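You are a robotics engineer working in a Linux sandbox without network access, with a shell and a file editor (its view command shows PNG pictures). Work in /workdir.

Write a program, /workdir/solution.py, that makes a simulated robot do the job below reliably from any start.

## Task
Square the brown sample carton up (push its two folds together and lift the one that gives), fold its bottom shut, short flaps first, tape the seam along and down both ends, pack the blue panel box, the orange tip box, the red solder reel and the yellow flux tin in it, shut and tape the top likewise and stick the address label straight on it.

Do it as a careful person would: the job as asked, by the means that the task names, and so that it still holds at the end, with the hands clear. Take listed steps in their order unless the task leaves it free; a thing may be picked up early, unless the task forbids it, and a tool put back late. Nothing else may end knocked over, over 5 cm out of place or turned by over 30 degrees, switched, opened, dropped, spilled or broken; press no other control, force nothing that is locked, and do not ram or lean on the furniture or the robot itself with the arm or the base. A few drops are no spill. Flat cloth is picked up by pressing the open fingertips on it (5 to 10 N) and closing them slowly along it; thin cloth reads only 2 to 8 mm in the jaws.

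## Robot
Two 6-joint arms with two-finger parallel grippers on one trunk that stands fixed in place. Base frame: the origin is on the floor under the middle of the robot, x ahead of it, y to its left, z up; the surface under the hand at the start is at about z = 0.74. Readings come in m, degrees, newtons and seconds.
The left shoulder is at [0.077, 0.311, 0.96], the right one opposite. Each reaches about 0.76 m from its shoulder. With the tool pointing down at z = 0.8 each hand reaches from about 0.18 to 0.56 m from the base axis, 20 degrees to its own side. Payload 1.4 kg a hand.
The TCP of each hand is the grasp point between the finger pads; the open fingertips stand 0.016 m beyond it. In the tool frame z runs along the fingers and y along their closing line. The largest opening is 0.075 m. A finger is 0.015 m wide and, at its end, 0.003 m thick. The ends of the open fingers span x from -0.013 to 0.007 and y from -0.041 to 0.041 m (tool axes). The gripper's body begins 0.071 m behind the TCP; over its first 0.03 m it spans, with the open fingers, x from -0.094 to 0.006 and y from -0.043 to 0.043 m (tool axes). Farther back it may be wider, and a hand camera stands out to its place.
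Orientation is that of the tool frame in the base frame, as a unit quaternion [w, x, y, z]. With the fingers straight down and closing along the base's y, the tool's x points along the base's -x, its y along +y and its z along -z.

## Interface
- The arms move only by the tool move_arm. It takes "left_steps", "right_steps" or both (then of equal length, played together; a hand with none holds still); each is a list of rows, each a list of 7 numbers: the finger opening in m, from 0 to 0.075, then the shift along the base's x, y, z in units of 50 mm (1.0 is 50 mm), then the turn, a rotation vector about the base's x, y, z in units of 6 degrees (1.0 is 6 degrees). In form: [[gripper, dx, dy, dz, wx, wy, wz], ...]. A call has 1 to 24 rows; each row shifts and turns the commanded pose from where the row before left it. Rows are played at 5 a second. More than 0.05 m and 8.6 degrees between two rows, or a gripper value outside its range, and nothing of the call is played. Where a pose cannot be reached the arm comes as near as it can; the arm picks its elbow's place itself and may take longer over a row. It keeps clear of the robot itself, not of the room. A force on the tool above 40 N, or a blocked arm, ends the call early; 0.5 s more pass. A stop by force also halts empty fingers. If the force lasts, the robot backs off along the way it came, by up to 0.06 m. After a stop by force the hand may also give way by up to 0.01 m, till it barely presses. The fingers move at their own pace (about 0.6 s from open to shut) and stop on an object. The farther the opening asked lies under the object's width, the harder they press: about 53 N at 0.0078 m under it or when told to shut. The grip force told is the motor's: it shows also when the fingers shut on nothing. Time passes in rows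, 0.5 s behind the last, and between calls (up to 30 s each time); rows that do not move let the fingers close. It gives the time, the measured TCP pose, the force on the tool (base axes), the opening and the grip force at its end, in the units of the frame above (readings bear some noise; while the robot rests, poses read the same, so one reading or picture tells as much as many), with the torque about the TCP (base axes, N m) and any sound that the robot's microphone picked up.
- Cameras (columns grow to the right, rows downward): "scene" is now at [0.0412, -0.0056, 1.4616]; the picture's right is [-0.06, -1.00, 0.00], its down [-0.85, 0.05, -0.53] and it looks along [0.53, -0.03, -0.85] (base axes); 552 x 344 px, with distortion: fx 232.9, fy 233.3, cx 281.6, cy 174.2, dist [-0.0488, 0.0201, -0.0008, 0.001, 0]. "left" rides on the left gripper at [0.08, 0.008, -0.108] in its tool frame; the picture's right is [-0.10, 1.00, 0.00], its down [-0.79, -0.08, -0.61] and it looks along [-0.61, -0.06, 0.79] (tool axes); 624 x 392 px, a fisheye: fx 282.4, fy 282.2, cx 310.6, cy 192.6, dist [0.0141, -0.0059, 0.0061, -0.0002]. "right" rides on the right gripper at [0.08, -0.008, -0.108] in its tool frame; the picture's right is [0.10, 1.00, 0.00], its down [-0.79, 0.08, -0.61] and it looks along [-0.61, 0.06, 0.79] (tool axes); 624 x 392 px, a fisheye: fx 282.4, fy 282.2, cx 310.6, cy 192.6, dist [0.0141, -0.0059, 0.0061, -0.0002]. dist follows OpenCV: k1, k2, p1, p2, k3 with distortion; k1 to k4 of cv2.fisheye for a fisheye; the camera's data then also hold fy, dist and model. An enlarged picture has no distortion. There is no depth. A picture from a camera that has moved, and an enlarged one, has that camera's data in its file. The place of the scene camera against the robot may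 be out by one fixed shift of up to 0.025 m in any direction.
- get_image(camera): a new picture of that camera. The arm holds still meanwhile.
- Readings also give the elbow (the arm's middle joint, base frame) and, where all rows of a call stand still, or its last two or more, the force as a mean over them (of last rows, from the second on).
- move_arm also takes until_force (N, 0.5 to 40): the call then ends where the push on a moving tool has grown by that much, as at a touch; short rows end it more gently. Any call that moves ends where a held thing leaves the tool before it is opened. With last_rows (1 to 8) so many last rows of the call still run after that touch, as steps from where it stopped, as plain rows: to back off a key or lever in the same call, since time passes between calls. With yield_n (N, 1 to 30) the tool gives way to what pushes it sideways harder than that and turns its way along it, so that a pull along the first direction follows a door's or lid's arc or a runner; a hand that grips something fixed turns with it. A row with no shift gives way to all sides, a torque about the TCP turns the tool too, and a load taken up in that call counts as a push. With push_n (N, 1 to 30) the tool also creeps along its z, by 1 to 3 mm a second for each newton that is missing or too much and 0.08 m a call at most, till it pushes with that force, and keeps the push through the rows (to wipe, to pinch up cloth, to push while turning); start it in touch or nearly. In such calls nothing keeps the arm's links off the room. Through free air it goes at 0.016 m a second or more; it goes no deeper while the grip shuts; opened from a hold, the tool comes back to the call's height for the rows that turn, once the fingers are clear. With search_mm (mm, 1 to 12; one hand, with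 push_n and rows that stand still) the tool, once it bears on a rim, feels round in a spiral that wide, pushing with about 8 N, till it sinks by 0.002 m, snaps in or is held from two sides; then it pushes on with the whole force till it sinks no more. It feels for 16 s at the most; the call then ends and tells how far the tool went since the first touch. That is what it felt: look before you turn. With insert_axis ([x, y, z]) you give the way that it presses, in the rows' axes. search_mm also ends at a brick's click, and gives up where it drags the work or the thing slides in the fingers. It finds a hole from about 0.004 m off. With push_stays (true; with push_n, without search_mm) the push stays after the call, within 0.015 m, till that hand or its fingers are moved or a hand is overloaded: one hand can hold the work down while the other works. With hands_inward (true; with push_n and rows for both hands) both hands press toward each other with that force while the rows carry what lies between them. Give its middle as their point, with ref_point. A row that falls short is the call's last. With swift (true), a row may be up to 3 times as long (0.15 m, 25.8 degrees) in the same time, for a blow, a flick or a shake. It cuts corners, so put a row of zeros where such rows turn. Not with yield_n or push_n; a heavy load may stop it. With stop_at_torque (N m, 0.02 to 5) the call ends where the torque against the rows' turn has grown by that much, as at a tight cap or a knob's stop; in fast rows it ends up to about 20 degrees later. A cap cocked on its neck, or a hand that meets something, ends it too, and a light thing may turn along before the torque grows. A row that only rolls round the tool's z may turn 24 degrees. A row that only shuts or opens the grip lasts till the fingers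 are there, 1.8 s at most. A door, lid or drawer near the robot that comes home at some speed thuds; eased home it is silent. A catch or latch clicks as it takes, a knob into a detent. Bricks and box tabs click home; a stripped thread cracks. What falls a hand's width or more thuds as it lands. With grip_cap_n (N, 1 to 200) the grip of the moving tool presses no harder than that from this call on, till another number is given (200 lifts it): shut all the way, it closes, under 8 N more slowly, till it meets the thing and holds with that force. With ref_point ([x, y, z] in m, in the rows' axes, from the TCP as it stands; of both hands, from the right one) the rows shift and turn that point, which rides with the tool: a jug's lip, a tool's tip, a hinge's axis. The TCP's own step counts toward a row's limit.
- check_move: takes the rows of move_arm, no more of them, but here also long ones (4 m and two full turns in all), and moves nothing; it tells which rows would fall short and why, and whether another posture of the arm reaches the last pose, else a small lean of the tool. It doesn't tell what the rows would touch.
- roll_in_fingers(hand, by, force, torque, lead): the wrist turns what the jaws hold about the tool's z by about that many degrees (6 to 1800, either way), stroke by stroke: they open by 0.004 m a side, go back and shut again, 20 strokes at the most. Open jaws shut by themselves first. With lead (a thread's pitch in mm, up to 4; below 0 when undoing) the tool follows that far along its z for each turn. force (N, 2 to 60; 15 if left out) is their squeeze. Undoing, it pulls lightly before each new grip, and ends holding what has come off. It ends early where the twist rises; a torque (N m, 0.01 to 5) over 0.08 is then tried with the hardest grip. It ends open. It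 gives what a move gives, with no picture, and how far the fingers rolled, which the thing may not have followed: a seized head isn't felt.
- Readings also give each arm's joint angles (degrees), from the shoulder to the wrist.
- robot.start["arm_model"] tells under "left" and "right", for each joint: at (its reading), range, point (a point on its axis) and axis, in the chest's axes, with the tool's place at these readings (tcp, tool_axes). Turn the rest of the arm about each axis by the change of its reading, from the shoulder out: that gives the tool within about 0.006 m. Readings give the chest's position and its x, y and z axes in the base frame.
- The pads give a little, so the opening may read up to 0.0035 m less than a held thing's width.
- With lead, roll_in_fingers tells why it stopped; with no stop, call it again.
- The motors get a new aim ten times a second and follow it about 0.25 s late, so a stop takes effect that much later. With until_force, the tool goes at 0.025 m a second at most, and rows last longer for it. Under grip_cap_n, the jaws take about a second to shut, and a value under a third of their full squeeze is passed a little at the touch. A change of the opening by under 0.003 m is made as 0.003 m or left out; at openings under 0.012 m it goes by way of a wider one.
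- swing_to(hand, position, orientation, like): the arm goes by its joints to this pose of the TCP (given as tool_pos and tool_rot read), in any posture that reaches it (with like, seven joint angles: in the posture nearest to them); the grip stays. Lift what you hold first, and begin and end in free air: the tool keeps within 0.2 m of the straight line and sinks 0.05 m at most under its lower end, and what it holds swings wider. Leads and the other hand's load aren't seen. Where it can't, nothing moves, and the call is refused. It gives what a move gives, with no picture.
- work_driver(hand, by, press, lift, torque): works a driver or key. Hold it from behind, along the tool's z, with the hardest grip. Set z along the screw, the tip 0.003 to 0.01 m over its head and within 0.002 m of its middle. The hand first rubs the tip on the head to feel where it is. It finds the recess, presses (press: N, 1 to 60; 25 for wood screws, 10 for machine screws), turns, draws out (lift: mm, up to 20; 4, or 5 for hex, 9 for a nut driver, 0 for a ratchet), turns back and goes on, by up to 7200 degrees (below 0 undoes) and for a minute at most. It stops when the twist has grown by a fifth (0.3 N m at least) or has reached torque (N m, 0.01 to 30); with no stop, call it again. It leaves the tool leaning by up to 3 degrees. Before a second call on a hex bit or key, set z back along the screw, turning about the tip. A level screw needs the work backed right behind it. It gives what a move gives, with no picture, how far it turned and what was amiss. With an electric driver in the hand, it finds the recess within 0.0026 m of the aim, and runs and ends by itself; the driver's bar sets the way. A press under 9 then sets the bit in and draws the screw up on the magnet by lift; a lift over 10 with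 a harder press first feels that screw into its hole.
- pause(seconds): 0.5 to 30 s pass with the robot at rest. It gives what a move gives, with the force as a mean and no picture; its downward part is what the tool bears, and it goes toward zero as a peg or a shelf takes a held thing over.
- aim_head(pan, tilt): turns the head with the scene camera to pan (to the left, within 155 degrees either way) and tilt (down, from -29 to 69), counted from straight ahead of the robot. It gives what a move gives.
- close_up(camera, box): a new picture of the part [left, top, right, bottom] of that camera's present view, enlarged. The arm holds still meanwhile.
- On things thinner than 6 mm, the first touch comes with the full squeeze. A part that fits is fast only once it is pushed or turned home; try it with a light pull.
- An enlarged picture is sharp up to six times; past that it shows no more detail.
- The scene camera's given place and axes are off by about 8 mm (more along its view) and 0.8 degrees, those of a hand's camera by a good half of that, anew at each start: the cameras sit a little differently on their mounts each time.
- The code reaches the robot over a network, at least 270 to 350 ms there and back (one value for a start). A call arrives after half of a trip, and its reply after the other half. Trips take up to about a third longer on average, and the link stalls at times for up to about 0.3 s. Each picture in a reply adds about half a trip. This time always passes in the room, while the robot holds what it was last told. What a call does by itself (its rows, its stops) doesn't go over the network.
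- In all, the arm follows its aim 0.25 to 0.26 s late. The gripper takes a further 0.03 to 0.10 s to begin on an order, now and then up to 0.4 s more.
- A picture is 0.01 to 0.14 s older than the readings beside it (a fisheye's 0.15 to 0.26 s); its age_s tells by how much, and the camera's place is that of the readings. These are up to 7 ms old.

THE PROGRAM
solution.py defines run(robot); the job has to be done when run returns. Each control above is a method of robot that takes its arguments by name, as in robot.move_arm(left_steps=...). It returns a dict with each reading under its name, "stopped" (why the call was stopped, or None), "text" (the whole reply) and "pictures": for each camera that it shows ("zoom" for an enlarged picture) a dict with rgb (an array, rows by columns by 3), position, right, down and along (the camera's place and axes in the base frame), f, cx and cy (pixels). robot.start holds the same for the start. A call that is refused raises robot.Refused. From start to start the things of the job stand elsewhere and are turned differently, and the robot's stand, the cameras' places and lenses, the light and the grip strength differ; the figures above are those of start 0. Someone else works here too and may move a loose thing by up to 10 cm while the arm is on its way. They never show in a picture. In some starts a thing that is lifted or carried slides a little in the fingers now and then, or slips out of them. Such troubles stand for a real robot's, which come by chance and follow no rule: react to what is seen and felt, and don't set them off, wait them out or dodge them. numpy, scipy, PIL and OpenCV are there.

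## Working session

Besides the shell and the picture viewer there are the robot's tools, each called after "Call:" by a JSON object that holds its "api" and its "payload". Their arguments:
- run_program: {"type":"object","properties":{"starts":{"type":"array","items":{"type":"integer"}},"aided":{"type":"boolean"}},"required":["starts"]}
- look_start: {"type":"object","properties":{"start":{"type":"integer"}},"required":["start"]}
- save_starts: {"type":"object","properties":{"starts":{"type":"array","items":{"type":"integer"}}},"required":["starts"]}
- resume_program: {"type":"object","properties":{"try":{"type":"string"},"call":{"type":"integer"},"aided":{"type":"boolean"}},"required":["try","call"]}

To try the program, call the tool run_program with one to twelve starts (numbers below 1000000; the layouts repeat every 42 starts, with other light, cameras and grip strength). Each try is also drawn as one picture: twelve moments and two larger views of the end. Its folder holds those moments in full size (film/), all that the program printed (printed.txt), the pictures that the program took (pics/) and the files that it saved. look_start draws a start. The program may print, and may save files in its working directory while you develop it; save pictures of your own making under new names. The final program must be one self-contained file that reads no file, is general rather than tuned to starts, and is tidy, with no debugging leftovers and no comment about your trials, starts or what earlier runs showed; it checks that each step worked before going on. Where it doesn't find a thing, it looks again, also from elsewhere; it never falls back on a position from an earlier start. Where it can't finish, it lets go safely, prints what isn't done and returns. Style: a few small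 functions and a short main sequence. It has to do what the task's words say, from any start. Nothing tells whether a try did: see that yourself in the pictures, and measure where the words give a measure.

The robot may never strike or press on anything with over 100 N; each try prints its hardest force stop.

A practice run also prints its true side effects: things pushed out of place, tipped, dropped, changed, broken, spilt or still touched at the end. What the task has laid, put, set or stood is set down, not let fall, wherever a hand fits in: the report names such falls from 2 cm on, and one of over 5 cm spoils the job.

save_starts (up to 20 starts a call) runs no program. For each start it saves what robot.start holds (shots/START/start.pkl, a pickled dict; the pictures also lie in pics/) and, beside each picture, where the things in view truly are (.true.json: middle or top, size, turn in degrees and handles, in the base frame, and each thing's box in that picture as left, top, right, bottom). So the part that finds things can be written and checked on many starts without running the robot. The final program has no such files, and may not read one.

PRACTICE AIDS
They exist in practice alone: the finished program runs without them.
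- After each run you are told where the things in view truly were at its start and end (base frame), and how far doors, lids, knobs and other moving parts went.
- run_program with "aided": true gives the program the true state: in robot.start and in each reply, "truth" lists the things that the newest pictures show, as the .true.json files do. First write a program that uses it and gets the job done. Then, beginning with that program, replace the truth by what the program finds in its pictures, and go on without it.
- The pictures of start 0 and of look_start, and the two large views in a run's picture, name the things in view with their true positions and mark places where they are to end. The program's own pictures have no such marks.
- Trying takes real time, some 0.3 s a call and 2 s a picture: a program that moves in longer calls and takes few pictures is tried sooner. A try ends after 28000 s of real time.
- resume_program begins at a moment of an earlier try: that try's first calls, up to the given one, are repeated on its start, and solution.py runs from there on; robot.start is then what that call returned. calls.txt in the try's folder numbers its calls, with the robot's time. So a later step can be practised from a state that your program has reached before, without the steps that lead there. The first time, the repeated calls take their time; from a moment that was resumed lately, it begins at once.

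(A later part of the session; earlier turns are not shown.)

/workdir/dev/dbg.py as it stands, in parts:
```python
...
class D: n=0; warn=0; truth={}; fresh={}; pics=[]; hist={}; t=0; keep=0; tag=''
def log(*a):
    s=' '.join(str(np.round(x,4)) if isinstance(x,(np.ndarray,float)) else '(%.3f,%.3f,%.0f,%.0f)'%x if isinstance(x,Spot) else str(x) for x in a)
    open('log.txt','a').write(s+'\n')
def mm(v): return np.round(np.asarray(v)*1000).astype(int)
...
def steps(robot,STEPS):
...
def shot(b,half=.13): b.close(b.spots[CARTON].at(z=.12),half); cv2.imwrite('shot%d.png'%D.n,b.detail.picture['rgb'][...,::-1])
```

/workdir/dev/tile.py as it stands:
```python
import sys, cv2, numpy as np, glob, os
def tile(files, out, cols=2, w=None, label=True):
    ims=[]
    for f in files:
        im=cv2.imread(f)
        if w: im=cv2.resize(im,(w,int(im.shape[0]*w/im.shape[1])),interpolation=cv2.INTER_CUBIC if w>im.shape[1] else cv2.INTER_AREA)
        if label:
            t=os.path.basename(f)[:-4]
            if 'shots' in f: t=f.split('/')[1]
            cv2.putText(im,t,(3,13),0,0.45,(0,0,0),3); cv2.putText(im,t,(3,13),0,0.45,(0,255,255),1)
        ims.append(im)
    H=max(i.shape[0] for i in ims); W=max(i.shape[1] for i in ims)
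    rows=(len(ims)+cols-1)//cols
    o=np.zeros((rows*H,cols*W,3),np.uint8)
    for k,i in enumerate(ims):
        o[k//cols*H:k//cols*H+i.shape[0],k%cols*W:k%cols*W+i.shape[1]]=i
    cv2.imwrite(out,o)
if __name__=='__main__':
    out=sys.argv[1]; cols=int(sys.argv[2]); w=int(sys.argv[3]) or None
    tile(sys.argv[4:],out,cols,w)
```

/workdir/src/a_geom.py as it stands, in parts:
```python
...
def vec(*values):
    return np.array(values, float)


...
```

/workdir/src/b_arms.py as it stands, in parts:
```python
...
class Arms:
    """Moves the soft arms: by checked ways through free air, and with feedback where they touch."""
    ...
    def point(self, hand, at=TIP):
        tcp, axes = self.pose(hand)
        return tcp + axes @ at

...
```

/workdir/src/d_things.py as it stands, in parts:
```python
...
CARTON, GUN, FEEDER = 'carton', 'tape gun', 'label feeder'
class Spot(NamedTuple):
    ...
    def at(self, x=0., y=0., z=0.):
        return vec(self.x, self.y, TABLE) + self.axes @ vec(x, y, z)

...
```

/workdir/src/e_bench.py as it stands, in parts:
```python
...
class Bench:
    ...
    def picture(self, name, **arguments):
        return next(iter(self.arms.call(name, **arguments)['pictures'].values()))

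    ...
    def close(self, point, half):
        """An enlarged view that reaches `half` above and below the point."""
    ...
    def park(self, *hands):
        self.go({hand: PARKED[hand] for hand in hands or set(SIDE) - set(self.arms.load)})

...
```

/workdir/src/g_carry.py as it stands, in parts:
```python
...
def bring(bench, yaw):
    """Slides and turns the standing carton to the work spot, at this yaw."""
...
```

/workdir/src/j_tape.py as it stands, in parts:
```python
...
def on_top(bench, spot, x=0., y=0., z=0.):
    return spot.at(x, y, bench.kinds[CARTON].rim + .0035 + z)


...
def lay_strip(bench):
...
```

```bash
cd /workdir; cat src/e_bench.py src/h_flaps.py src/g_carry.py; ls runs | tail -5; ls runs/087_start1 runs/087_start1/pics | head -60
```

```text
PARKED = {hand: Aim(vec(.25, .4 * s, .99), leaning(heading(-160 * s))) for hand, s in SIDE.items()}


class Bench:
    """What is known of the table and the things on it."""

    def __init__(self, arms):
        self.arms = arms
        self.fix = np.zeros(6)
        self.kinds = {GUN: Gun(), CARTON: Flat(), FEEDER: Feeder(), **ITEMS}
        self.spots = {}
        self.furniture = [Box(vec(.5, 0, .72), vec(.5, 1, .1)), Box(vec(.85, 0, .9), vec(.25, .35, .15)),
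                          Box(vec(.5, .75, 1), vec(1, .2, 1))]
        self.park()
        arms.call('aim_head', pan=0, tilt=55)
        self.table = table_colour(self.picture('get_image', camera='scene'))
        self.wide()

    def picture(self, name, **arguments):
        return next(iter(self.arms.call(name, **arguments)['pictures'].values()))

    def wide(self):
        self.whole = View(self.picture('get_image', camera='scene'), self.table, self.fix)
        return self.whole

    def close(self, point, half):
        """An enlarged view that reaches `half` above and below the point."""
        size = self.whole.colour.shape[::-1]
        half = vec(1.4, 1) * half * self.whole.matrix[0, 0] / ((point - self.whole.origin) @ self.whole.axes[:, 2])
        middle = np.clip(self.whole.project(point), half, size - half)
        box = [int(edge) for edge in (*(middle - half), *(middle + half))]
        self.detail = View(self.picture('close_up', camera='scene', box=box), self.table, self.fix)
        return self.detail

    def from_hand(self, hand):
        picture = self.picture('get_image', camera=hand)
        return View(picture, table_colour(picture))

    def things(self, *but):
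        return [box for name, spot in self.spots.items() if name not in but for box in self.kinds[name].boxes(spot)]

    def obstacles(self, *but):
        return self.furniture + self.things(*but)

    def go(self, stage, *but):
        """Takes the hands through free air to their aims; an idle hand that is in the way is parked first."""
        def apart(hand):
            return arms.apart(hand, joints(hand, stage[hand]), stage[hand].grip)

        arms, obstacles = self.arms, self.obstacles(*but)
        idle = set(SIDE) - set(arms.load)
        for hand in sorted(stage, key=apart, reverse=True):
            if OTHER[hand] in idle and (apart(hand) < .04 or arms.plan(hand, stage[hand], obstacles) is None):
                arms.travel(OTHER[hand], PARKED[OTHER[hand]], obstacles)
            arms.travel(hand, stage[hand], obstacles)
            idle.discard(hand)

    def park(self, *hands):
        self.go({hand: PARKED[hand] for hand in hands or set(SIDE) - set(self.arms.load)})

    def calibrate(self):
        """Corrects the scene camera's pose by where it sees the fingertips."""
        sightings = []
        for pair in (((.28, .12, .86), (.5, -.1, .86)), ((.5, .1, .86), (.28, -.12, .86)),
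                     ((.38, .05, .86), (.44, -.28, .86)), ((.38, .07, .97), (.38, -.07, .97)),
                     ((.5, .2, .89), (.38, -.03, .86))):
            self.go({hand: Aim(vec(*point), leaning(-X, 15, -SIDE[hand] * Y, 35)) for hand, point in zip(SIDE, pair)})
            view = self.close(np.mean(pair, 0), .18)
            for hand, s in SIDE.items():
                tcp, axes = self.arms.pose(hand)
                sightings.append((view, tcp + vec(.002, .007 * s, 0), axes))     # a leaning hand droops
        self.fix, agreeing = camera_fix(sightings)
        self.park()
        if agreeing < 6:
            raise Trouble('the scene camera does not see the fingertips')

    def survey(self):
        """Finds the table's edges, the board at its back, the wall beside it, and all things."""
        top = self.wide().blobs('table', TABLE)[0]
        (self.near, self.right), (far, self.left) = np.percentile(top[:, :2], (.2, 99.8), axis=0)
        self.near += .005
        self.back = far - .21
        self.furniture = [Box(vec(self.near + .35, 0, TABLE - .1), vec(.36, 1, .1)),
                          Box(vec(far, (self.left + self.right) / 2, .9), vec(.21, .24, .16)),
                          Box(vec(.5, self.left + .22, 1), vec(1, .2, 1))]
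        for name in self.kinds:
            self.find(name)

    def hiding(self, name):
        """The outlines of what else is known to stand about."""
        return [self.furniture[1].corners(), TRUNK[0].corners()] * (name != CARTON) + [
            solid for other, spot in self.spots.items() if other != name and self.kinds[other].size[2] > .01
            for _, solids in self.kinds[other].looks(spot) for solid in solids]

    def patches(self, name, view):
        """The places on the table where the view shows the thing's colour."""
        kind = self.kinds[name]
        middles = [np.median(patch, 0) for patch in view.blobs(kind.colour, TABLE + .7 * kind.size[2], self.hiding(name))]
        return [Spot(x, y, 0) for x, y, _ in middles if self.near < x < self.back + .1 and self.right < y < self.left][:4]

    def match(self, name, view, guesses):
        """The spot near one of the guesses where the view shows this thing, or None."""
        kind, hiding = self.kinds[name], self.hiding(name)
        guesses = guesses + [guess._replace(bend=bend) for guess in guesses for bend in kind.bends]
        moves = [(.002, 0, 0, 0), (0, .002, 0, 0), *[(0, 0, .2 / kind.size[0], 0)] * bool(kind.period),
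                 *[(0, 0, 0, 2), (*.005 * heading(guesses[0].yaw)[:2], 0, 2)] * bool(kind.bends)]

        def spot_of(values):
            return Spot(*values[:3], np.clip(values[3], min(kind.bends, default=0), max(kind.bends, default=0)))

        spot = spot_of(view.fit(lambda values: kind.looks(spot_of(values)), guesses, np.array(moves), hiding))
        shares = [[view.share(solids, colours, hiding) for colours in (own, 'table')]
                  for own, solids in kind.looks(spot) if kind.colour in own]
        self.misfit = view.misfit(kind.looks(spot), hiding + [self.furniture[1].corners()])
        return spot if all(own > .2 and own > 2 * table for own, table in shares) and self.misfit < .25 else None

    def search(self, name, view):
        """Where the thing is in this view, however it is turned, or None."""
        last = self.spots.get(name, Spot(0, 0, -90))
        guesses = [Spot(place.x, place.y, last.yaw + turn - self.kinds[name].period / 2, last.bend)
                   for place in self.patches(name, view) for turn in range(0, self.kinds[name].period + 1, 15)]
        return self.match(name, view, guesses) if guesses else None

    def close_on(self, name, spot):
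        size = self.kinds[name].size
        return self.close(spot.at(z=size[2] / 2), .06 + .45 * max(size))

    def sightings(self, name):
        """Tries where the thing was, then all over the table, then again with the arms out of the way."""
        if name in self.spots:
            yield self.match(name, self.close_on(name, self.spots[name]), [self.spots[name]])
            self.wide()
        for _ in range(2):
            for place in self.patches(name, self.whole):
                yield self.search(name, self.close_on(name, place))
            self.park()
            self.wide()

    def find(self, name):
        spot = next(filter(None, self.sightings(name)), None)
        if spot is None:
            raise Trouble('the %s is nowhere to be seen' % name)
        self.spots[name] = spot
        return spot

    def approach(self, name, plan):
        """Goes to the first stage of plan(spot), afresh if the thing has moved by then. Returns the other stages."""
        for _ in range(4):
            spot = self.spots[name]
            stages = plan(spot)
            self.go(stages[0])
            if self.find(name).apart(spot) < .012:
                return stages[1:]
        raise Trouble('the %s does not stay in one place' % name)

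    def room(self, points, *but):
        """How far the points are from the nearest thing."""
        balls = np.c_[points, np.zeros(len(points))]
        return min(box.gap(balls).min() for box in self.furniture[1:] + self.things(*but))


def drag(bench, name, top, shift, press):
    """A fingertip presses on the thing's own point `top`, and slides the thing along the table."""
    def plan(spot):
        def way(hand, lean, turn):
            out = outward(hand, spot.at())
            aim = touching(spot.at(*top), leaning(spin(2, turn) @ -out, 0, out, lean), -Z)
            return [aim.moved(.05 * Z), aim.moved(.012 * Z), aim.pressing(-press * Z),
                    aim.moved(shift).pressing(-press * Z, .6 * press * unit(shift)),
                    aim.moved(shift).pressing(-press / 3 * Z), aim.moved(shift + .05 * Z)]
        return either(way, bench.obstacles(name), (15, 30, 42, 54, 66), (0, 45, -45))[0]

    near, *stages = bench.approach(name, plan)
    bench.arms.follow(near, within=.003)
    bench.arms.stroke(*stages)
    x, y, *rest = bench.spots[name]
    bench.spots[name] = Spot(x + shift[0], y + shift[1], *rest)
    bench.find(name)


# ---------------------------------------------------------------- folding the flaps

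def facing(spot, hand):
    """The spot, turned by right angles till its x points to this hand's side."""
    return spot._replace(yaw=90 * SIDE[hand] + wrap(spot.yaw, 90))


def fold(bench, yaw, plan):
    """Folds two opposite flaps at once, so that the carton stays put, and holds them till their creases have set."""
    arms = bench.arms
    for _ in range(3):
        bring(bench, yaw)
        *stages, last = bench.approach(CARTON, plan)
        done = arms.follow(*stages, within=.006, tries=4, limit=16, most=.03) and arms.follow(last, limit=11, most=.012)
        arms.wait(20 if done else .5)
        arms.withdraw(*SIDE, back=.11)
        if done:
            return
        bench.find(CARTON)
    raise Trouble('the flaps do not fold')


def at_flap(bench, side, angle, axes, off=0.):
    """Shut fingertips that fold the short flap on the +x side of this spot to the angle, or stand off it."""
    flap, radius = side.axes @ spin(1, -angle), np.interp(angle, (15, 75, 110), (.054, .05, .058))
    return touching(side.at(.112, 0, bench.kinds[CARTON].rim) + flap @ vec(.002 + off, 0, radius), axes, -flap[:, 0])


def fold_short(bench):
    """Folds the short flaps far in, so that they spring back to about level."""
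    def plan(spot):
        def way(hand, turn):
            def aim(angle, off=0.):
                return at_flap(bench, side, angle, leaning(heading(side.yaw + SIDE[hand] * turn), min(42, 168 - angle)), off)
            side = facing(spot, hand)
            return [aim(0, .025).moved(.05 * Z), aim(0, .025), *map(aim, range(0, 151, 10))]
        return together(way, bench.obstacles(CARTON) + bench.kinds[CARTON].boxes(spot)[3:], (0, 12, 24))[0]

    fold(bench, -90, plan)
    bench.kinds[CARTON] = bench.kinds[CARTON]._replace(pair='long')
    bench.spots[CARTON] = bench.spots[CARTON]._replace(bend=0)
    bench.find(CARTON)


def fold_long(bench):
    """Each hand's upper finger folds a long flap; the lower one meets the wall, so that neither flap gets far ahead."""
    def plan(spot):
        def way(hand, tilt):
            def aim(gap, up, lean=54):
                axes = rot(out, -SIDE[hand] * tilt) @ leaning(SIDE[hand] * side.axes[:, 1], 0, -out, lean)
                return Aim(side.at(WIDTH / 2 + gap - .066 * cos(lean), 0, bench.kinds[CARTON].rim + up), axes, .066,
                           TIP + vec(-.003, .033 * np.sign(axes[2, 1]), 0))
            side = facing(spot, hand)
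            out = side.axes[:, 0]
            return [aim(.07, .1), aim(.064, .053), *(aim(*place) for place in np.linspace((.039, .055), (.011, .049), 5)),
                    *(aim(.004, *place) for place in np.linspace((.044, 54), (.003, 42), 6))]
        return together(way, bench.obstacles(CARTON), (0, 15, -15, 30))[0]

    fold(bench, 0, plan)
    bench.spots[CARTON] = bench.spots[CARTON]._replace(bend=52)
    bench.find(CARTON)


# ---------------------------------------------------------------- moving the squared carton

BOTTOM_UP, UPRIGHT = .171, .1                           # the height of the upper creases
LYING = Item('card tape', (LENGTH, .175, WIDTH), 180)   # on its side, with the bottom shut


def work_spot(bench, yaw):
    """A place that suits both arms, and where the carton has room to turn."""
    def score(spot):
        return min(bench.room(spot.at(z=.02)[None], CARTON), .19) - .25 * norm(spot.at() - vec(.39, -.02, TABLE))
    return max((Spot(x, y, yaw) for x in np.arange(max(.3, bench.near + .105), .52, .01)
                for y in np.arange(-.12, .12, .01)), key=score)


def pinched(bench, path, half, force):
    """Stages that carry the carton between two fingertips.

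    path lists their middle, the way from left to right, and how far the hands are swung about it.
    """
    def way(hand, lean, tilt, roll):
        def aim(middle, azimuth, swing=0., off=0.):
            inward, away = SIDE[hand] * heading(azimuth), heading(azimuth + 90)
            axes = rot(np.cross(away, Z), tilt + swing) @ leaning(heading(180 + SIDE[hand] * roll), 0, inward, lean)
            return touching(middle - (half + off) * inward, axes, inward).pressing(force * inward * (off == 0))
        return [aim(*path[0], off=.04).moved(.03 * Z), aim(*path[0], off=.012), *(aim(*place) for place in path),
                aim(*path[-1], off=.012), aim(*path[-1], off=.04).moved(.03 * Z)]
    return together(way, bench.obstacles(CARTON), (30, 24), (0, 15, -15, 30, -30, 45, -45), (50, 42, 65))


def carry(bench, plan):
    stages = bench.approach(CARTON, lambda spot: plan(spot)[0])
    bench.arms.follow(stages[0])
    bench.arms.stroke(*stages[1:])


def tip_over(bench, depth, height, y, z, kind):
    """Lifts the carton by the point (y, z) of its end walls, swings its top away by a quarter turn, and sets it down."""
    def plan(spot):
        start, end = spot.at(0, y, z), goal.at(0, z - height / 2, depth / 2 - y)
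        top = TABLE + np.hypot(depth / 2 - y, max(z, height - z)) + .016
        path = [(start + part * (end - start) + rise * (top - start[2] - part * (end - start)[2]) * Z,
                 spot.yaw + part * (goal.yaw - spot.yaw), swing)
                for part, rise, swing in ((0, 0, 30), (0, .5, 18), (.2, 1, 0), (.6, 1, -15), (1, 1, -30), (1, .4, -30), (1, 0, -30))]
        return pinched(bench, path, LENGTH / 2, 6)

    goal = work_spot(bench, -90)
    carry(bench, plan)
    bench.kinds[CARTON], bench.spots[CARTON] = kind, goal
    bench.find(CARTON)


def turn_over(bench):
    bring(bench, -90)
    tip_over(bench, WIDTH, LYING.size[1], -.045, .113, LYING)
    tip_over(bench, LYING.size[1], WIDTH, -.024, WIDTH / 2, Standing(UPRIGHT, 'short'))


def stand_up(bench):
    """Scoops up the near upper flap, carries the carton by it, and tips it over its far lower edge at the work spot."""
    def plan(spot):
        def way(hand, first, skew, last, offset):
            def aim(pitch, slope, width=0., part=0., lift=0.):
                bend = (slope - pitch) * (width == 0) + 4 * part * (width > 0)
                body = spot.toward(goal, part).axes @ spin(0, -pitch)
                foot = (1 - part) * spot.at(0, .123, lift) + part * goal.at(0, -WIDTH / 2, lift)
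                axes = body @ spin(0, pitch - slope) @ spin(2, -SIDE[hand] * skew) @ frame(Y, -SIDE[hand] * X)
                edge = foot + body @ vec(-SIDE[hand] * offset, -BOTTOM_UP - FLAP * cos(bend), .155 + FLAP * sin(bend))
                return Aim(edge, axes, width, vec(0, -SIDE[hand] * width / 2 * (1 - part), -.022))

            start = aim(0, first, .062).opened(.075)
            scoop = [aim(part * first, first, width) for part, width in ((.2, .06), (.5, .04), (.75, .022), (.85, 0))]
            carried = [aim(slope - 4, slope, 0, part, .014) for part, slope in np.linspace((0, first), (1, last), 6)]
            return [start.moved(-.07 * start.axes[:, 2]), start, *scoop, aim(first - 19, first), *carried,
                    aim(last - 6, last, 0, 1), aim(last, last, .014, 1), aim(90, last, .035, 1)]
        return either(way, bench.obstacles(CARTON), (20, 30, 40, 50), (20, 30, 10), (84, 78, 72), (0, .04))[0]

    arms, goal = bench.arms, work_spot(bench, -90)
    for _ in range(4):
        bench.park()
        stages = bench.approach(CARTON, plan)
        hand, = stages[0]
        arms.follow(stages[0])
        arms.glide(*stages[1:5], step=.008)
        arms.wait(.5)
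        if arms.width(hand) > .001 and arms.glide(*stages[5:], step=.01):
            bench.kinds[CARTON], bench.spots[CARTON] = Standing(BOTTOM_UP, 'short'), goal
        arms.let_go(hand, .04)
        bench.find(CARTON)
        if isinstance(bench.kinds[CARTON], Standing):
            return
    raise Trouble('the carton cannot be stood up')


def bring(bench, yaw):
    """Slides and turns the standing carton to the work spot, at this yaw."""
    for _ in range(7):
        goal = work_spot(bench, yaw)
        if bench.spots[CARTON].apart(goal) < .018:
            return

        def stroke(spot):
            sense = np.sign(goal.yaw - spot.yaw)
            azimuth = wrap(spot.yaw + 88 + 8 * sense, 90) - 88 - 8 * sense
            turn = np.clip(goal.yaw - spot.yaw, -138 - azimuth, -36 - azimuth)
            return azimuth, goal._replace(yaw=spot.yaw + turn, bend=spot.bend)

        def plan(spot):
            azimuth, end = stroke(spot)
            places = [spot.toward(end, part) for part in np.linspace(0, 1, 7)]
            path = [(place.at(z=bench.kinds[CARTON].rim - .025 + .004 * (place is not places[0])),
                     azimuth + place.yaw - spot.yaw) for place in places]
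            return pinched(bench, path, LENGTH / 2 if abs(sin(azimuth - spot.yaw)) < .5 else WIDTH / 2, 6)

        carry(bench, plan)
        bench.spots[CARTON] = stroke(bench.spots[CARTON])[1]
        bench.find(CARTON)
    raise Trouble('the carton does not come to its place')
083_start1
084_start1
085_start1
086_start1
087_start1
runs/087_start1:
calls.txt
film
film.png
log.txt
ov383.png
pics
pics.pkl
printed.txt
shot353.png
shot425.png
solution.py
state.pkl

runs/087_start1/pics:
378_zoom.json
378_zoom.png
381_zoom.json
381_zoom.png
388_zoom.json
388_zoom.png
392_zoom.json
392_zoom.png
398_zoom.json
398_zoom.png
401_zoom.json
401_zoom.png
405_zoom.json
405_zoom.png
416_zoom.json
416_zoom.png
418_zoom.json
418_zoom.png
429_zoom.json
429_zoom.png
433_zoom.json
433_zoom.png
472_zoom.json
472_zoom.png
475_zoom.json
475_zoom.png
476_zoom.json
476_zoom.png
480_zoom.json
480_zoom.png
485_zoom.json
485_zoom.png
488_zoom.json
488_zoom.png
492_zoom.json
492_zoom.png
495_zoom.json
495_zoom.png
498_zoom.json
498_zoom.png
500_zoom.json
500_zoom.png
504_zoom.json
504_zoom.png
505_zoom.json
```

```bash
cd /workdir; cat src/c_see.py src/d_things.py
```

```text
# ---------------------------------------------------------------- seeing

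# log(red / green) and log(blue / green), counted from the table's
HUES = {'table': (0, 0), 'blue': (-.12, .25), 'grey': (.23, -.25), 'card': (.45, -.59), 'tape': (.62, -.83),
        'orange': (.78, -.96), 'red': (1.1, -.36), 'pink': (.6, -.22), 'yellow': (.36, -1.3)}
COLOURS = [*HUES, 'dark', 'white']
FINGERS = np.array([(x, s * y, z) for s in (1, -1) for x, y, z in
                    ((.007, .003, .016), (-.008, .003, .016), (.007, .023, -.05), (-.07, .023, -.05))])


def logs(picture):
    return np.log(cv2.GaussianBlur(picture['rgb'].astype(np.float32), (0, 0), .8) + 8)


def table_colour(picture):
    """The commonest bluish colour."""
    light = logs(picture)
    blueness = light[..., 2] - light[..., 0]
    return np.median(light[blueness > .75 * np.percentile(blueness, 93)], 0)


class View:
    """A picture sorted into colours, with its camera corrected by `fix` (a shift and a turn)."""

    def __init__(self, picture, table, fix=np.zeros(6)):
        self.picture = picture
        self.correct(fix)
        self.matrix = np.array([[picture['f'], 0, picture['cx']], [0, picture.get('fy', picture['f']), picture['cy']],
                                [0, 0, 1]])
        self.dist = vec(*picture.get('dist', np.zeros(5)))
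        self.fisheye = picture.get('model') == 'fisheye'
        light = logs(picture) - table
        hue = light[..., (0, 2)] - light[..., 1:2]
        self.colour = np.argmin([((hue - centre) ** 2).sum(-1) for centre in HUES.values()], 0)
        grey = self.colour == COLOURS.index('grey')
        self.colour[grey & (light[..., 1] < -.05)] = COLOURS.index('dark')
        self.colour[grey & (light[..., 1] > .3)] = COLOURS.index('white')

    def correct(self, fix):
        self.origin = self.picture['position'] + fix[:3]
        self.axes = cv2.Rodrigues(fix[3:])[0] @ np.column_stack([self.picture[k] for k in ('right', 'down', 'along')])

    def project(self, points):
        local = (points - self.origin) @ self.axes
        flat = local[..., :2] / np.maximum(local[..., 2:], .01)
        radius, k = np.linalg.norm(flat, axis=-1, keepdims=True) + 1e-9, self.dist
        if self.fisheye:
            flat = flat / radius * np.arctan(radius) * np.polyval([*k[::-1], 1], np.arctan(radius) ** 2)
        else:
            flat = flat * (1 + k[0] * radius ** 2 + k[1] * radius ** 4)
        return flat * np.diag(self.matrix)[:2] + self.matrix[:2, 2]

    def on_level(self, pixels, z):
        """Where the pixels' rays meet the height z."""
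        undistort = cv2.fisheye.undistortPoints if self.fisheye else cv2.undistortPoints
        flat = undistort(np.reshape(pixels, (-1, 1, 2)).astype(float), self.matrix, self.dist)[:, 0]
        rays = np.c_[flat, np.ones(len(flat))] @ self.axes.T
        return self.origin + rays * (z - self.origin[2]) / rays[:, 2:]

    def has(self, colours):
        return np.isin(self.colour, [COLOURS.index(name) for name in colours.split()])

    def draw(self, solids):
        """The mask of convex solids, each given by its corners."""
        mask = np.zeros(self.colour.shape, np.uint8)
        for corners in solids:
            pixels = np.clip(self.project(corners) * 16, -1e6, 1e6).astype(np.int32)
            cv2.fillConvexPoly(mask, cv2.convexHull(pixels), 1, shift=4)
        return mask

    def share(self, solids, colours, outside=()):
        """How much of the solids' outline has these colours."""
        mask = self.draw(solids) > self.draw(outside)
        return self.has(colours)[mask].mean() if mask.any() else 0.

    def misfit(self, looks, outside):
        """The bare table inside the outline and the thing's colours just around it, against its colours inside."""
        inside = self.draw([solid for _, solids in looks for solid in solids])
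        around = cv2.dilate(inside, np.ones((int(inside.sum() ** .5 / 3) | 1,) * 2)) > inside | self.draw(outside)
        own = self.has(' '.join(colours for colours, _ in looks).replace('dark', ''))
        return (self.has('table')[inside > 0].sum() + own[around].sum()) / (own[inside > 0].sum() + 1)

    def blobs(self, colours, z, outside=()):
        """The patches of these colours as points at height z, the largest first."""
        mask = cv2.morphologyEx((self.has(colours) > self.draw(outside)).astype(np.uint8), cv2.MORPH_OPEN, np.ones((2, 2)))
        count, labels, stats, _ = cv2.connectedComponentsWithStats(mask)
        order = 1 + np.argsort(-stats[1:, cv2.CC_STAT_AREA])
        return [self.on_level(np.argwhere(labels == i)[:, ::-1], z) for i in order[:8] if stats[i, cv2.CC_STAT_AREA] > 8]

    def fit(self, looks, guesses, moves, outside=()):
        """The values for which looks(values), a list of (colours, solids), covers its colours best."""
        other = np.where(self.has('table'), -1, -.2)
        worth = {colours: np.where(self.has(colours) > self.draw(outside), 1, other).astype(np.float32)
                 for colours, _ in looks(guesses[0])}

        def score(values):
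            total, covered = 0., np.zeros(self.colour.shape, np.uint8)
            for colours, solids in looks(values):
                mask = cv2.subtract(self.draw(solids), covered)
                total += cv2.mean(worth[colours], mask)[0] * cv2.countNonZero(mask)
                covered |= mask
            return total

        def climb(values, sizes):
            best = score(values)
            for size in sizes:
                before = None
                while before != best:
                    before = best
                    for move in np.vstack([moves, -moves]) * size:
                        while (tried := score(values + move)) > best:
                            best, values = tried, values + move
            return values, best

        guesses = sorted((vec(*guess) for guess in guesses), key=score)[-4:]
        return climb(max((climb(guess, (4, 2)) for guess in guesses), key=lambda found: found[1])[0], (1, .5, .25))[0]

    def fingertip(self, tcp, axes, reach):
        """The pixel of the shut fingers' tip, within `reach` of where it should be, and how well the wedge fits."""
        tip = tcp + axes @ TIP
        pixel = self.project(tip)
        scale = self.matrix[0, 0] / ((tip - self.origin) @ self.axes[:, 2])
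        half, room = int(.022 * scale), int(reach * scale)
        edge = 2 * (half + room)
        column, row = np.clip(np.round(pixel), 0, np.array(self.colour.shape[::-1])).astype(int) + edge
        wedge = np.pad(self.draw([tcp + FINGERS @ axes.T]), edge)[row - half:row + half + 1, column - half:column + half + 1]
        ring = cv2.dilate(wedge, np.ones((half // 2 * 2 + 1,) * 2)) - wedge
        template = (wedge / max(wedge.sum(), 1) - ring / max(ring.sum(), 1)).astype(np.float32)
        dark = np.pad(self.has('dark').astype(np.float32), edge, constant_values=.5)
        half += room
        match = cv2.matchTemplate(dark[row - half:row + half + 1, column - half:column + half + 1], template, cv2.TM_CCORR)
        _, quality, _, place = cv2.minMaxLoc(match)
        return pixel + place - room, quality


def camera_fix(sightings):
    """The scene camera's shift and turn that put the fingertips, each a (view, tcp, axes), where they are seen."""
    fix = np.zeros(6)
    for reach in (.055, .015):
        found = [(view, tcp + axes @ TIP, *view.fingertip(tcp, axes, reach)) for view, tcp, axes in sightings]
        found = [entry for entry in found if entry[3] > .6]

        def misses(fix):
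            for view, *_ in sightings:
                view.correct(fix)
            return np.array([(view.project(tip) - pixel) / view.matrix[0, 0] * norm(tip - view.origin)
                             for view, tip, pixel, _ in found]).ravel()

        prior = vec(.02, .02, .02, .012, .012, .012)
        fix = least_squares(lambda fix: np.r_[misses(fix) / .003, fix / prior], fix, loss='soft_l1', x_scale=prior).x
        agreeing = (np.linalg.norm(misses(fix).reshape(-1, 2), axis=1) < .01).sum()
    return fix, agreeing


# ---------------------------------------------------------------- the things

LENGTH, WIDTH, HEIGHT, FLAP = .227, .157, .1, .075      # the carton's outside
CARTON, GUN, FEEDER = 'carton', 'tape gun', 'label feeder'


class Spot(NamedTuple):
    """Where a thing stands on the table, how it is turned, and how far the carton's creases are bent."""
    x: float
    y: float
    yaw: float
    bend: float = 0.

    @property
    def axes(self):
        return spin(2, self.yaw)

    def at(self, x=0., y=0., z=0.):
        return vec(self.x, self.y, TABLE) + self.axes @ vec(x, y, z)

    def shifted(self, x=0., y=0., turn=0.):
        return Spot(*self.at(x, y)[:2], self.yaw + turn, self.bend)

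    def toward(self, other, part):
        return Spot(*(vec(*self) + part * (vec(*other) - self)))

    def apart(self, other):
        """How far a point a hand's width from the middle is from its place in the other spot."""
        return norm(self.at() - other.at()) + .1 * abs(np.radians(self.yaw - other.yaw))

    def box(self, x, y, z):
        """The box over these three ranges of the thing's own axes."""
        low, high = np.transpose([x, y, z])
        return Box(self.at(*(low + high) / 2), (high - low) / 2, self.axes)

    def block(self, length, width, height):
        return self.box((-length / 2, length / 2), (-width / 2, width / 2), (0, height))

    def drum(self, radius, heights, x=0., y=0.):
        rim = spin(2, np.arange(0, 360, 20))[..., 0] * radius
        return np.vstack([self.at(x, y, z) + rim for z in heights])


class Item(NamedTuple):
    colour: str
    size: tuple
    period: int             # the turn after which it looks the same; 0 if it is round
    bends = ()              # bends to try, from the least to the most, if it has creases

    def boxes(self, spot):
        return [spot.block(*self.size)]

    def looks(self, spot):
        solid = spot.block(*self.size).corners() if self.period else spot.drum(self.size[0] / 2, (0, self.size[2]))
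        return [(self.colour, [solid])]


class Gun:
    """Lies on its side; x runs from the handle to the roller."""
    colour, size, period, bends = 'red', (.3, .125, .055), 360, ()

    def boxes(self, spot):
        return [spot.box((-.154, -.02), (-.03, -.004), (0, .045)), spot.box((-.018, .092), (-.035, .05), (0, .058)),
                spot.box((-.005, .08), (-.048, .063), (0, .058)), spot.box((.08, .154), (-.063, -.02), (0, .055))]

    def looks(self, spot):
        band = np.array([spot.at(x, y, z) for x, y in ((.13, -.0555), (.086, .032)) for z in (.005, .053)])
        return [('red', [spot.box((-.1535, -.03), (-.028, -.006), (.014, .044)).corners(),
                         spot.drum(.034, (.055,), .037, .0075)]),
                ('dark', [spot.drum(.0125, (.054,), .141, -.05)]),
                ('tape orange', [spot.drum(.055, (.005, .053), .037, .0075), spot.drum(.0125, (.005, .053), .141, -.05), band])]


class Feeder:
    """The label hangs over its edge toward -y."""
    colour, size, period, bends = 'dark', (.12, .118, .075), 360, ()

    def boxes(self, spot):
        return [spot.block(*self.size), spot.box((-.031, .031), (-.083, 0), (.07, .076))]

    def looks(self, spot):
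        return [('white', [spot.box((-.031, .031), (-.083, .017), (.074, .075)).corners()]),
                ('dark', [spot.box((-.059, .059), (-.05, .059), (0, .075)).corners()])]


class Flat:
    """The carton as it comes; the fold that gives is toward +x, and the bottom flaps are toward -y."""
    colour, size, period, bends = 'card', (.372, .246, .008), 180, ()

    def boxes(self, spot):
        return [spot.block(*self.size)]

    def looks(self, spot):
        return [('card', [spot.block(*self.size).corners()])]


class Tube:
    """The opened carton on its side; bend is the angle of its short walls to the table."""
    colour, size, period, bends = 'card', (.33, .246, .157), 180, (2, 45, 90, 120)

    def boxes(self, spot):
        shift, height = .152 * cos(spot.bend), .152 * sin(spot.bend) + .005
        return [spot.box((part * shift - .114 + min(0, shift / 3), part * shift + .114 + max(0, shift / 3)),
                         (-.123, .123), (part * height, (part + 1 / 3) * height)) for part in (0, 1 / 3, 2 / 3)]

    def looks(self, spot):
        floor = spot.block(LENGTH, .246, .004 + .004 * cos(spot.bend)).corners()
        return [('card', [np.vstack([floor, floor + spot.axes @ vec(cos(spot.bend), 0, sin(spot.bend)) * .153])])]


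class Standing(NamedTuple):
    """The squared carton, x along its seam; bend is how far the pair of flaps being worked on is folded in."""
    rim: float              # the height of the upper creases
    pair: str
    colour, size, period, bends = 'card tape', (.3, .2, .24), 180, (-60, 0, 50, 95)

    def boxes(self, spot):
        short, long = (spot.bend, 0) if self.pair == 'short' else (90, spot.bend)
        flaps = []
        for turn, half, across, angle in ((0, .112, .072, short), (180, .112, .072, short),
                                          (90, .0765, .11, long), (270, .0765, .11, long)):
            axes = spin(2, spot.yaw + turn) @ spin(1, -angle)
            flaps.append(Box(spot.shifted(turn=turn).at(half, 0, self.rim) + axes[:, 2] * FLAP / 2,
                             vec(.002, across, FLAP / 2), axes))
        return [spot.block(LENGTH, WIDTH, self.rim), *flaps]

    def looks(self, spot):
        return [(self.colour, [box.corners() for box in self.boxes(spot)])]


ITEMS = {'blue panel box': Item('blue', (.08, .046, .038), 180),
         'orange tip box': Item('orange tape', (.1, .032, .024), 180),
         'red solder reel': Item('red pink', (.052, .052, .032), 0),
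         'yellow flux tin': Item('yellow', (.048, .048, .03), 0)}
```

```bash
cd /workdir; dev/lg 087 round 30; cd runs/087_start1; ls pics/*.png | tr '\n' ' '; python3 ../../dev/tile.py ../../view/t.png 3 620 shot353.png shot425.png pics/388_zoom.png pics/392_zoom.png pics/398_zoom.png pics/401_zoom.png
```

```text
runs/087_start1
== round call 353 t=708
#356 t=713 find gun (0.537,-0.354,75,0) m0.01 err 3,-3,0
#367 t=734 find carton (0.423,-0.031,-37,90) m0.03 err -1,1,0 tilt 90 bbf=90 fbf=90 lbf=89 lw=87 rbf=97
#369 t=738 find carton (0.423,-0.031,-37,90) m0.04 err 2,-1,0 tilt 90 bbf=90 fbf=90 lbf=89 lw=87 rbf=97
#379 t=753 find carton (0.423,-0.031,-37,90) m0.04 err -1,2,0 tilt 90 bbf=90 fbf=90 lbf=89 rbf=97
 roller [-3 14] -6.0
 ! 411 move_arm ['heard: snap']
#421 t=818 find gun (0.530,-0.357,82,0) m0.01 err 2,-4,0
#424 t=827 find carton (0.423,-0.032,-37,90) m0.02 err 1,0,0 tilt 90 bbf=90 lbf=90 lw=87 rbf=97
== strip2 call 425 t=827
#428 t=836 find carton (0.422,-0.031,-37,90) m0.01 err 0,1,0 tilt 90 bbf=90 fbf=90 lbf=90 lw=87 rbf=97
#433 t=852 find carton (0.448,-0.020,-85,86) m0.02 err 2,2,0 tilt 90 bbf=90 fbf=90 lbf=89 lw=87 rbf=97
#436 t=858 find carton (0.447,-0.020,-85,88) m0.02 err 2,3,0 tilt 90 bbf=90 fbf=90 lbf=89 lw=87 rbf=97
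#440 t=866 find carton (0.431,-0.019,-90,88) m0.02 err 2,1,0 tilt 90 bbf=90 fbf=90 lbf=89 lw=87 rbf=97
== back call 440 t=866
#443 t=876 find carton (0.431,-0.019,-90,88) m0.02 err 2,1,0 tilt 90 bbf=90 fbf=90 lbf=89 lw=87 rbf=97
#445 L [1 2 0] [0 0 2] w0 R [0 -3 3] [1 0 2] w0 [505 -23] 90.0 90 bbf=90 lbf=89 lw=87 rbf=97
#447 L [1 1 0] [0 1 0] w0 R [-1 -1 -1] [-1 0 1] w0 [505 -23] 90.0 90 bbf=90 lbf=89 lw=87 rbf=97
#451 L [-1 -1 -3] [1 -1 0] w0 R [3 2 -10] [0 0 -2] w0 [468 -23] 95.0 0 bbf=90 lbf=89 lw=87 rbf=96
#452 t=896 find carton (0.431,-0.020,-84,0) m0.03 err -37,0,0 tilt 0 bbf=90 lbf=89 lw=87 rbf=96
== tip1 call 452 t=896
#455 t=906 find carton (0.431,-0.020,-84,0) m0.03 err -37,0,0 tilt 0 lbf=89 lw=87 rbf=96
#457 L [0 3 0] [-1 0 2] w0 R [0 -3 5] [0 1 2] w0 [468 -23] 95.0 0 lbf=89 lw=87 rbf=96
#459 L [2 1 1] [0 1 0] w0 R [-2 0 0] [0 0 1] w0 [468 -23] 95.0 0 lbf=89 lw=87 rbf=96
#463 L [0 -4 -3] [-1 0 -1] w0 R [4 1 -10] [1 0 -1] w0 [352 -24] 90.0 90 lbf=89 lw=87 rbf=94 rtf=2
#464 t=927 find carton (0.430,-0.020,-88,4) m0.02 err 1,0,1 tilt 90 lbf=89 lw=87 rbf=94 rtf=2
== tip2 call 464 t=927
real 242 sim 927 calls 464
pics/378_zoom.png pics/381_zoom.png pics/388_zoom.png pics/392_zoom.png pics/398_zoom.png pics/401_zoom.png pics/405_zoom.png pics/416_zoom.png pics/418_zoom.png pics/429_zoom.png pics/433_zoom.png pics/472_zoom.png pics/475_zoom.png pics/476_zoom.png pics/480_zoom.png pics/485_zoom.png pics/488_zoom.png pics/492_zoom.png pics/495_zoom.png pics/498_zoom.png pics/500_zoom.png pics/504_zoom.png pics/505_zoom.png pics/508_zoom.png pics/510_zoom.png pics/512_zoom.png pics/517_zoom.png pics/518_zoom.png 
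```

View /workdir/view/t.png

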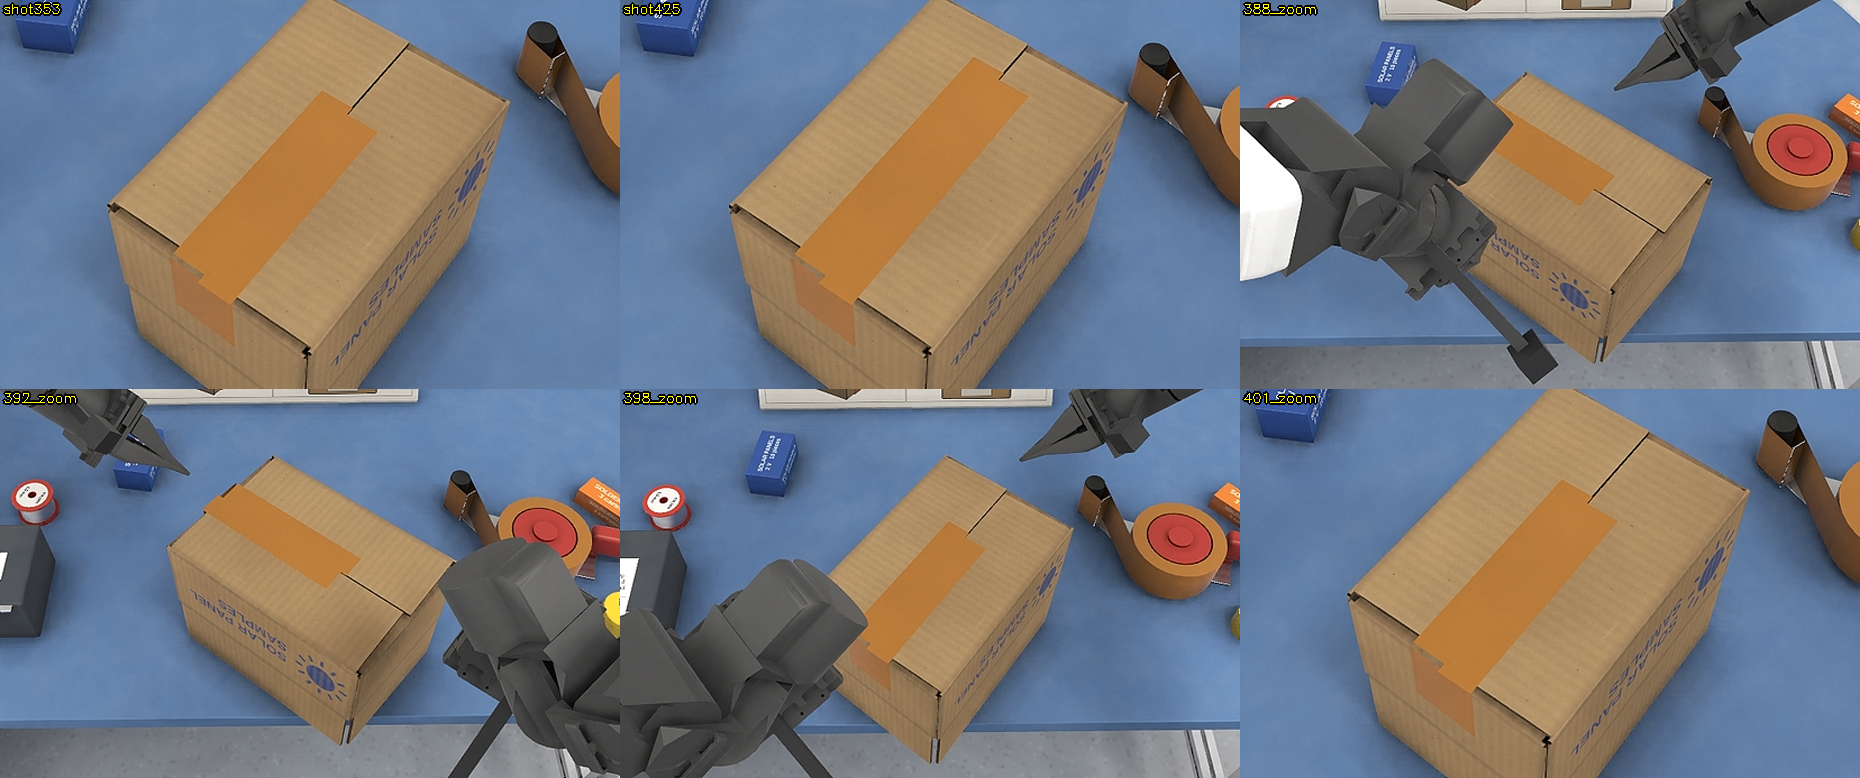

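```bash
cd /workdir; cat > dev/x4.py <<'E'
_g2=Arms.glide
def g2(a,*S,**k):
    n=len(a.sounds); r=_g2(a,*S,**k)
    if D.roll and 'right' in S[-1]:
        aim=S[-1]['right']; sp=D.b.spots[CARTON]; o=on_top(D.b,sp); A=sp.axes
        log('#%d'%D.n,'aim',mm((aim.point-o)@A),'at',mm((a.point('right',aim.at)-o)@A),'F',np.round(vec(*a.reading['right_ft_force'])@A).astype(int),a.sounds[n:].replace('heard: ',''))
        if D.roll>1: D.b.close(sp.at(.08,0,D.b.kinds[CARTON].rim),.1); cv2.imwrite('r%d.png'%D.n,D.b.detail.picture['rgb'][...,::-1])
    return r
Arms.glide=g2; D.roll=0
_rt=roll_tape
def roll_tape(b,s):
    D.roll=D.rollv
    try: return _rt(b,s)
    finally: D.roll=0
D.rollv=1
def run(robot):
    D.keep=0
    steps(robot,[('round',0),('strip2',lambda b:(lay_strip(b),shot(b))),('look',lambda b:(bring(b,-140),b.park(),shot(b)))])
E
dev/res "087_start1:round" dev/x4.py
```

```text
runs/087_start1 round call 353
16:35:18
```

Call:
{"api": "resume_program", "payload": {"try": "087_start1", "call": 353, "aided": true}}

```text
start 1: the program ran to its end; ended at 896 s after 95 calls; force stops 0; side effects: none; picture: runs/088_start1/film.png
truly, at the start (base frame, m): blue panel box middle [0.692, 0.183, 0.759], turned -10.0 degrees; brown sample carton inside top [0.463, 0.144, 0.818], turned -92.0 degrees; orange tip box middle [0.599, -0.431, 0.752], turned -138.0 degrees; red solder reel middle [0.619, 0.311, 0.756], turned 157.0 degrees; yellow flux tin middle [0.443, -0.392, 0.755], turned 170.0 degrees; address label middle [0.448, 0.335, 0.815], turned -90.0 degrees; brown sample carton back bottom flap middle [0.414, -0.005, 0.751], turned to 0.0 degrees (shut 90.0, open 0.0); brown sample carton back wall middle [0.501, -0.007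, 0.751], turned to 178.0 degrees (shut 90.0, open 0.0); brown sample carton front bottom flap middle [0.419, 0.145, 0.742], turned to 0.0 degrees (shut 90.0, open 0.0); brown sample carton left bottom flap middle [0.424, 0.18, 0.748], turned to 0.0 degrees (shut 90.0, open 0.0); label feeder middle [0.481, 0.335, 0.777], turned -90.0 degrees; brown sample carton back top flap middle [0.587, -0.01, 0.751], turned to 0.0 degrees (shut 90.0, open 0.0); red tape gun middle [0.519, -0.256, 0.769], turned 10.0 degrees; brown sample carton left wall middle [0.506, 0.178, 0.748], turned to 2.0 degrees (shut 90.0, open 0.0); brown sample carton front top flap middle [0.592, 0.14, 0.742], turned to 0.0 degrees (shut 90.0, open 0.0)
truly, at the end (base frame, m): brown sample carton middle [0.481, -0.079, 0.864], turned 43.0 degrees; blue panel box middle [0.692, 0.183, 0.759], turned -10.0 degrees; brown sample carton inside top [0.428, -0.023, 0.906], turned 43.0 degrees; orange tip box middle [0.599, -0.431, 0.752], turned -138.0 degrees; red solder reel middle [0.619, 0.311, 0.756], turned 157.0 degrees; yellow flux tin middle [0.443, -0.392, 0.755], turned 170.0 degrees; address label middle [0.448, 0.335, 0.815], turned -90.0 degrees; label feeder middle [0.481, 0.335, 0.777], turned -90.0 degrees; brown sample carton left wall middle [0.349, -0.097, 0.864], turned to 87.5 degrees (shut 90.0, open 0.0); brown sample carton left bottom flap middle [0.378, -0.072, 0.908], turned to 89.8 degrees (shut 90.0, open 0.0); red tape gun middle [0.528, -0.356, 0.769], turned 80.0 degrees; brown sample carton left top flap middle [0.349, -0.097, 0.782], turned to 0.1 degrees (shut 90.0, open 0.0); brown sample carton back wall middle [0.38, 0.038, 0.864], turned to 92.5 degrees (shut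 90.0, open 0.0); brown sample carton front bottom flap middle [0.455, -0.051, 0.912], turned to 90.1 degrees (shut 90.0, open 0.0); brown sample carton back bottom flap middle [0.406, 0.01, 0.912], turned to 90.1 degrees (shut 90.0, open 0.0); brown sample carton back top flap middle [0.381, 0.037, 0.778], turned to 1.0 degrees (shut 90.0, open 0.0)
truly, parts that move: brown sample carton back bottom flap turns from 90 (shut) to 0 (open) degrees: 0 at the start, 0 to 90.3 on the way, 90.1 at the end; brown sample carton back wall turns from 90 (shut) to 0 (open) degrees: 178 at the start, 92.5 to 178 on the way, 92.5 at the end; brown sample carton front bottom flap turns from 90 (shut) to 0 (open) degrees: 0 at the start, 0 to 90.3 on the way, 90.1 at the end; brown sample carton left bottom flap turns from 90 (shut) to 0 (open) degrees: 0 at the start, 0 to 90 on the way, 89.8 at the end; brown sample carton back top flap turns from 90 (shut) to 0 (open) degrees: 0 at the start, 0 to 1 on the way, 1 at the end; brown sample carton left wall turns from 90 (shut) to 0 (open) degrees: 2 at the start, 2 to 87.5 on the way, 87.5 at the end; brown sample carton front top flap turns from 90 (shut) to 0 (open) degrees: 0 at the start, -0.1 to 0.6 on the way, 0.6 at the end; brown sample carton right bottom flap turns from 90 (shut) to 0 (open) degrees: 97.6 at the start, 97.4 to 97.6 on the way, 97.4 at the end
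```

```bash
cd /workdir; dev/lg 088 - 70; cd runs/088_start1; python3 ../../dev/tile.py ../../view/t.png 3 620 ov*.png shot*.png
```

```text
runs/088_start1
#356 t=713 find gun (0.537,-0.354,75,0) m0.01 err 3,-3,0
#367 t=734 find carton (0.423,-0.031,-37,90) m0.03 err -1,1,0 tilt 90 bbf=90 fbf=90 lbf=89 lw=87 rbf=97
#369 t=739 find carton (0.422,-0.030,-37,90) m0.04 err 1,0,0 tilt 90 bbf=90 fbf=90 lbf=89 lw=87 rbf=97
#378 t=752 find carton (0.423,-0.030,-36,90) m0.04 err -1,2,1 tilt 90 bbf=90 fbf=90 lbf=89 rbf=97
#379 aim [175 0 -15] at [169 -5 -18] F [1 1 -1] 
#380 aim [175 0 -15] at [171 -1 -18] F [0 0 -4] 
#381 aim [175 0 -15] at [174 -1 -16] F [0 0 -5] 
 roller [-1 18] -6.75
#383 aim [149 14 -55] at [150 14 -55] F [2 2 -2] 
#384 aim [129 14 -55] at [129 14 -54] F [2 2 -3] 
#385 aim [115 14 -55] at [105 11 -55] F [5 1 -6] 
#386 aim [105 14 -55] at [105 12 -55] F [7 3 -4] 
#387 aim [105 14 -55] at [105 12 -55] F [2 -2 -5] 
#388 aim [105 14 -45] at [104 14 -45] F [1 -1 -6] 
#389 aim [104 14 -35] at [105 13 -39] F [3 -1 -6] 
#390 aim [105 14 -25] at [104 13 -26] F [3 0 -6] 
#391 aim [104 14 -20] at [104 13 -22] F [2 0 -6] 
#392 aim [104 14 -15] at [105 13 -16] F [2 -1 -6] 
#393 aim [105 14 -10] at [104 15 -10] F [2 -2 -6] 
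#394 aim [104 14 -5] at [104 14 -5] F [3 0 -6] 
#395 aim [104 14 0] at [104 14 1] F [5 3 -4] 
#396 aim [104 14 5] at [104 14 5] F [4 0 -4] 
#397 aim [104 14 10] at [98 16 15] F [1 -2 -6] 
#398 aim [98 14 15] at [57 14 21] F [2 1 -3] 
#399 aim [51 14 13] at [55 13 17] F [1 1 4] rip
#400 aim [38 14 17] at [50 15 17] F [0 -1 1] 
#401 aim [24 14 17] at [29 15 18] F [3 2 4] rip
#402 aim [11 14 18] at [10 15 18] F [3 1 3] rip
#403 aim [-3 14 18] at [-2 14 19] F [2 0 2] rip
#404 aim [-16 14 19] at [-17 14 19] F [3 3 4] 
#405 aim [-30 14 19] at [-30 15 19] F [2 1 4] rip
#406 aim [-43 14 19] at [-42 13 19] F [2 3 3] rip
#407 aim [-36 14 67] at [-50 9 64] F [-2 -4 -7] 
#408 aim [-36 14 67] at [-39 12 65] F [0 0 -4] 
#409 aim [-36 14 67] at [-38 12 65] F [2 2 -1] 
 ! 410 move_arm ['heard: snap']
#410 aim [-36 14 147] at [-36 16 149] F [0 -2 -6] snap
#411 aim [-36 14 147] at [-36 16 149] F [1 0 -4] 
#412 aim [-36 14 147] at [-36 12 146] F [0 0 -2] 
#422 t=821 find gun (0.531,-0.361,81,0) m0.01 err 3,-5,1
#425 t=829 find carton (0.422,-0.029,-36,90) m0.02 err 0,0,0 tilt 90 bbf=90 lbf=90 lw=87 rbf=97
== strip2 call 426 t=829
 low comfort pinched 0.37
#429 t=839 find carton (0.421,-0.028,-36,90) m0.01 err 0,1,0 tilt 90 bbf=90 fbf=90 lbf=90 lw=87 rbf=97
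#436 t=862 find carton (0.443,-0.034,-132,95) m0.01 err 1,0,0 tilt 90 bbf=90 fbf=90 lbf=89 lw=87 rbf=97
#440 t=876 find carton (0.443,-0.034,-132,84) m0.01 err 1,0,0 tilt 90 bbf=90 fbf=90 lbf=89 lw=87 rbf=97
#445 t=886 find carton (0.432,-0.021,-137,87) m0.01 err 1,-1,0 tilt 90 bbf=90 fbf=90 lbf=89 lw=87 rbf=97
== look call 448 t=895
real 141 sim 895 calls 448
```

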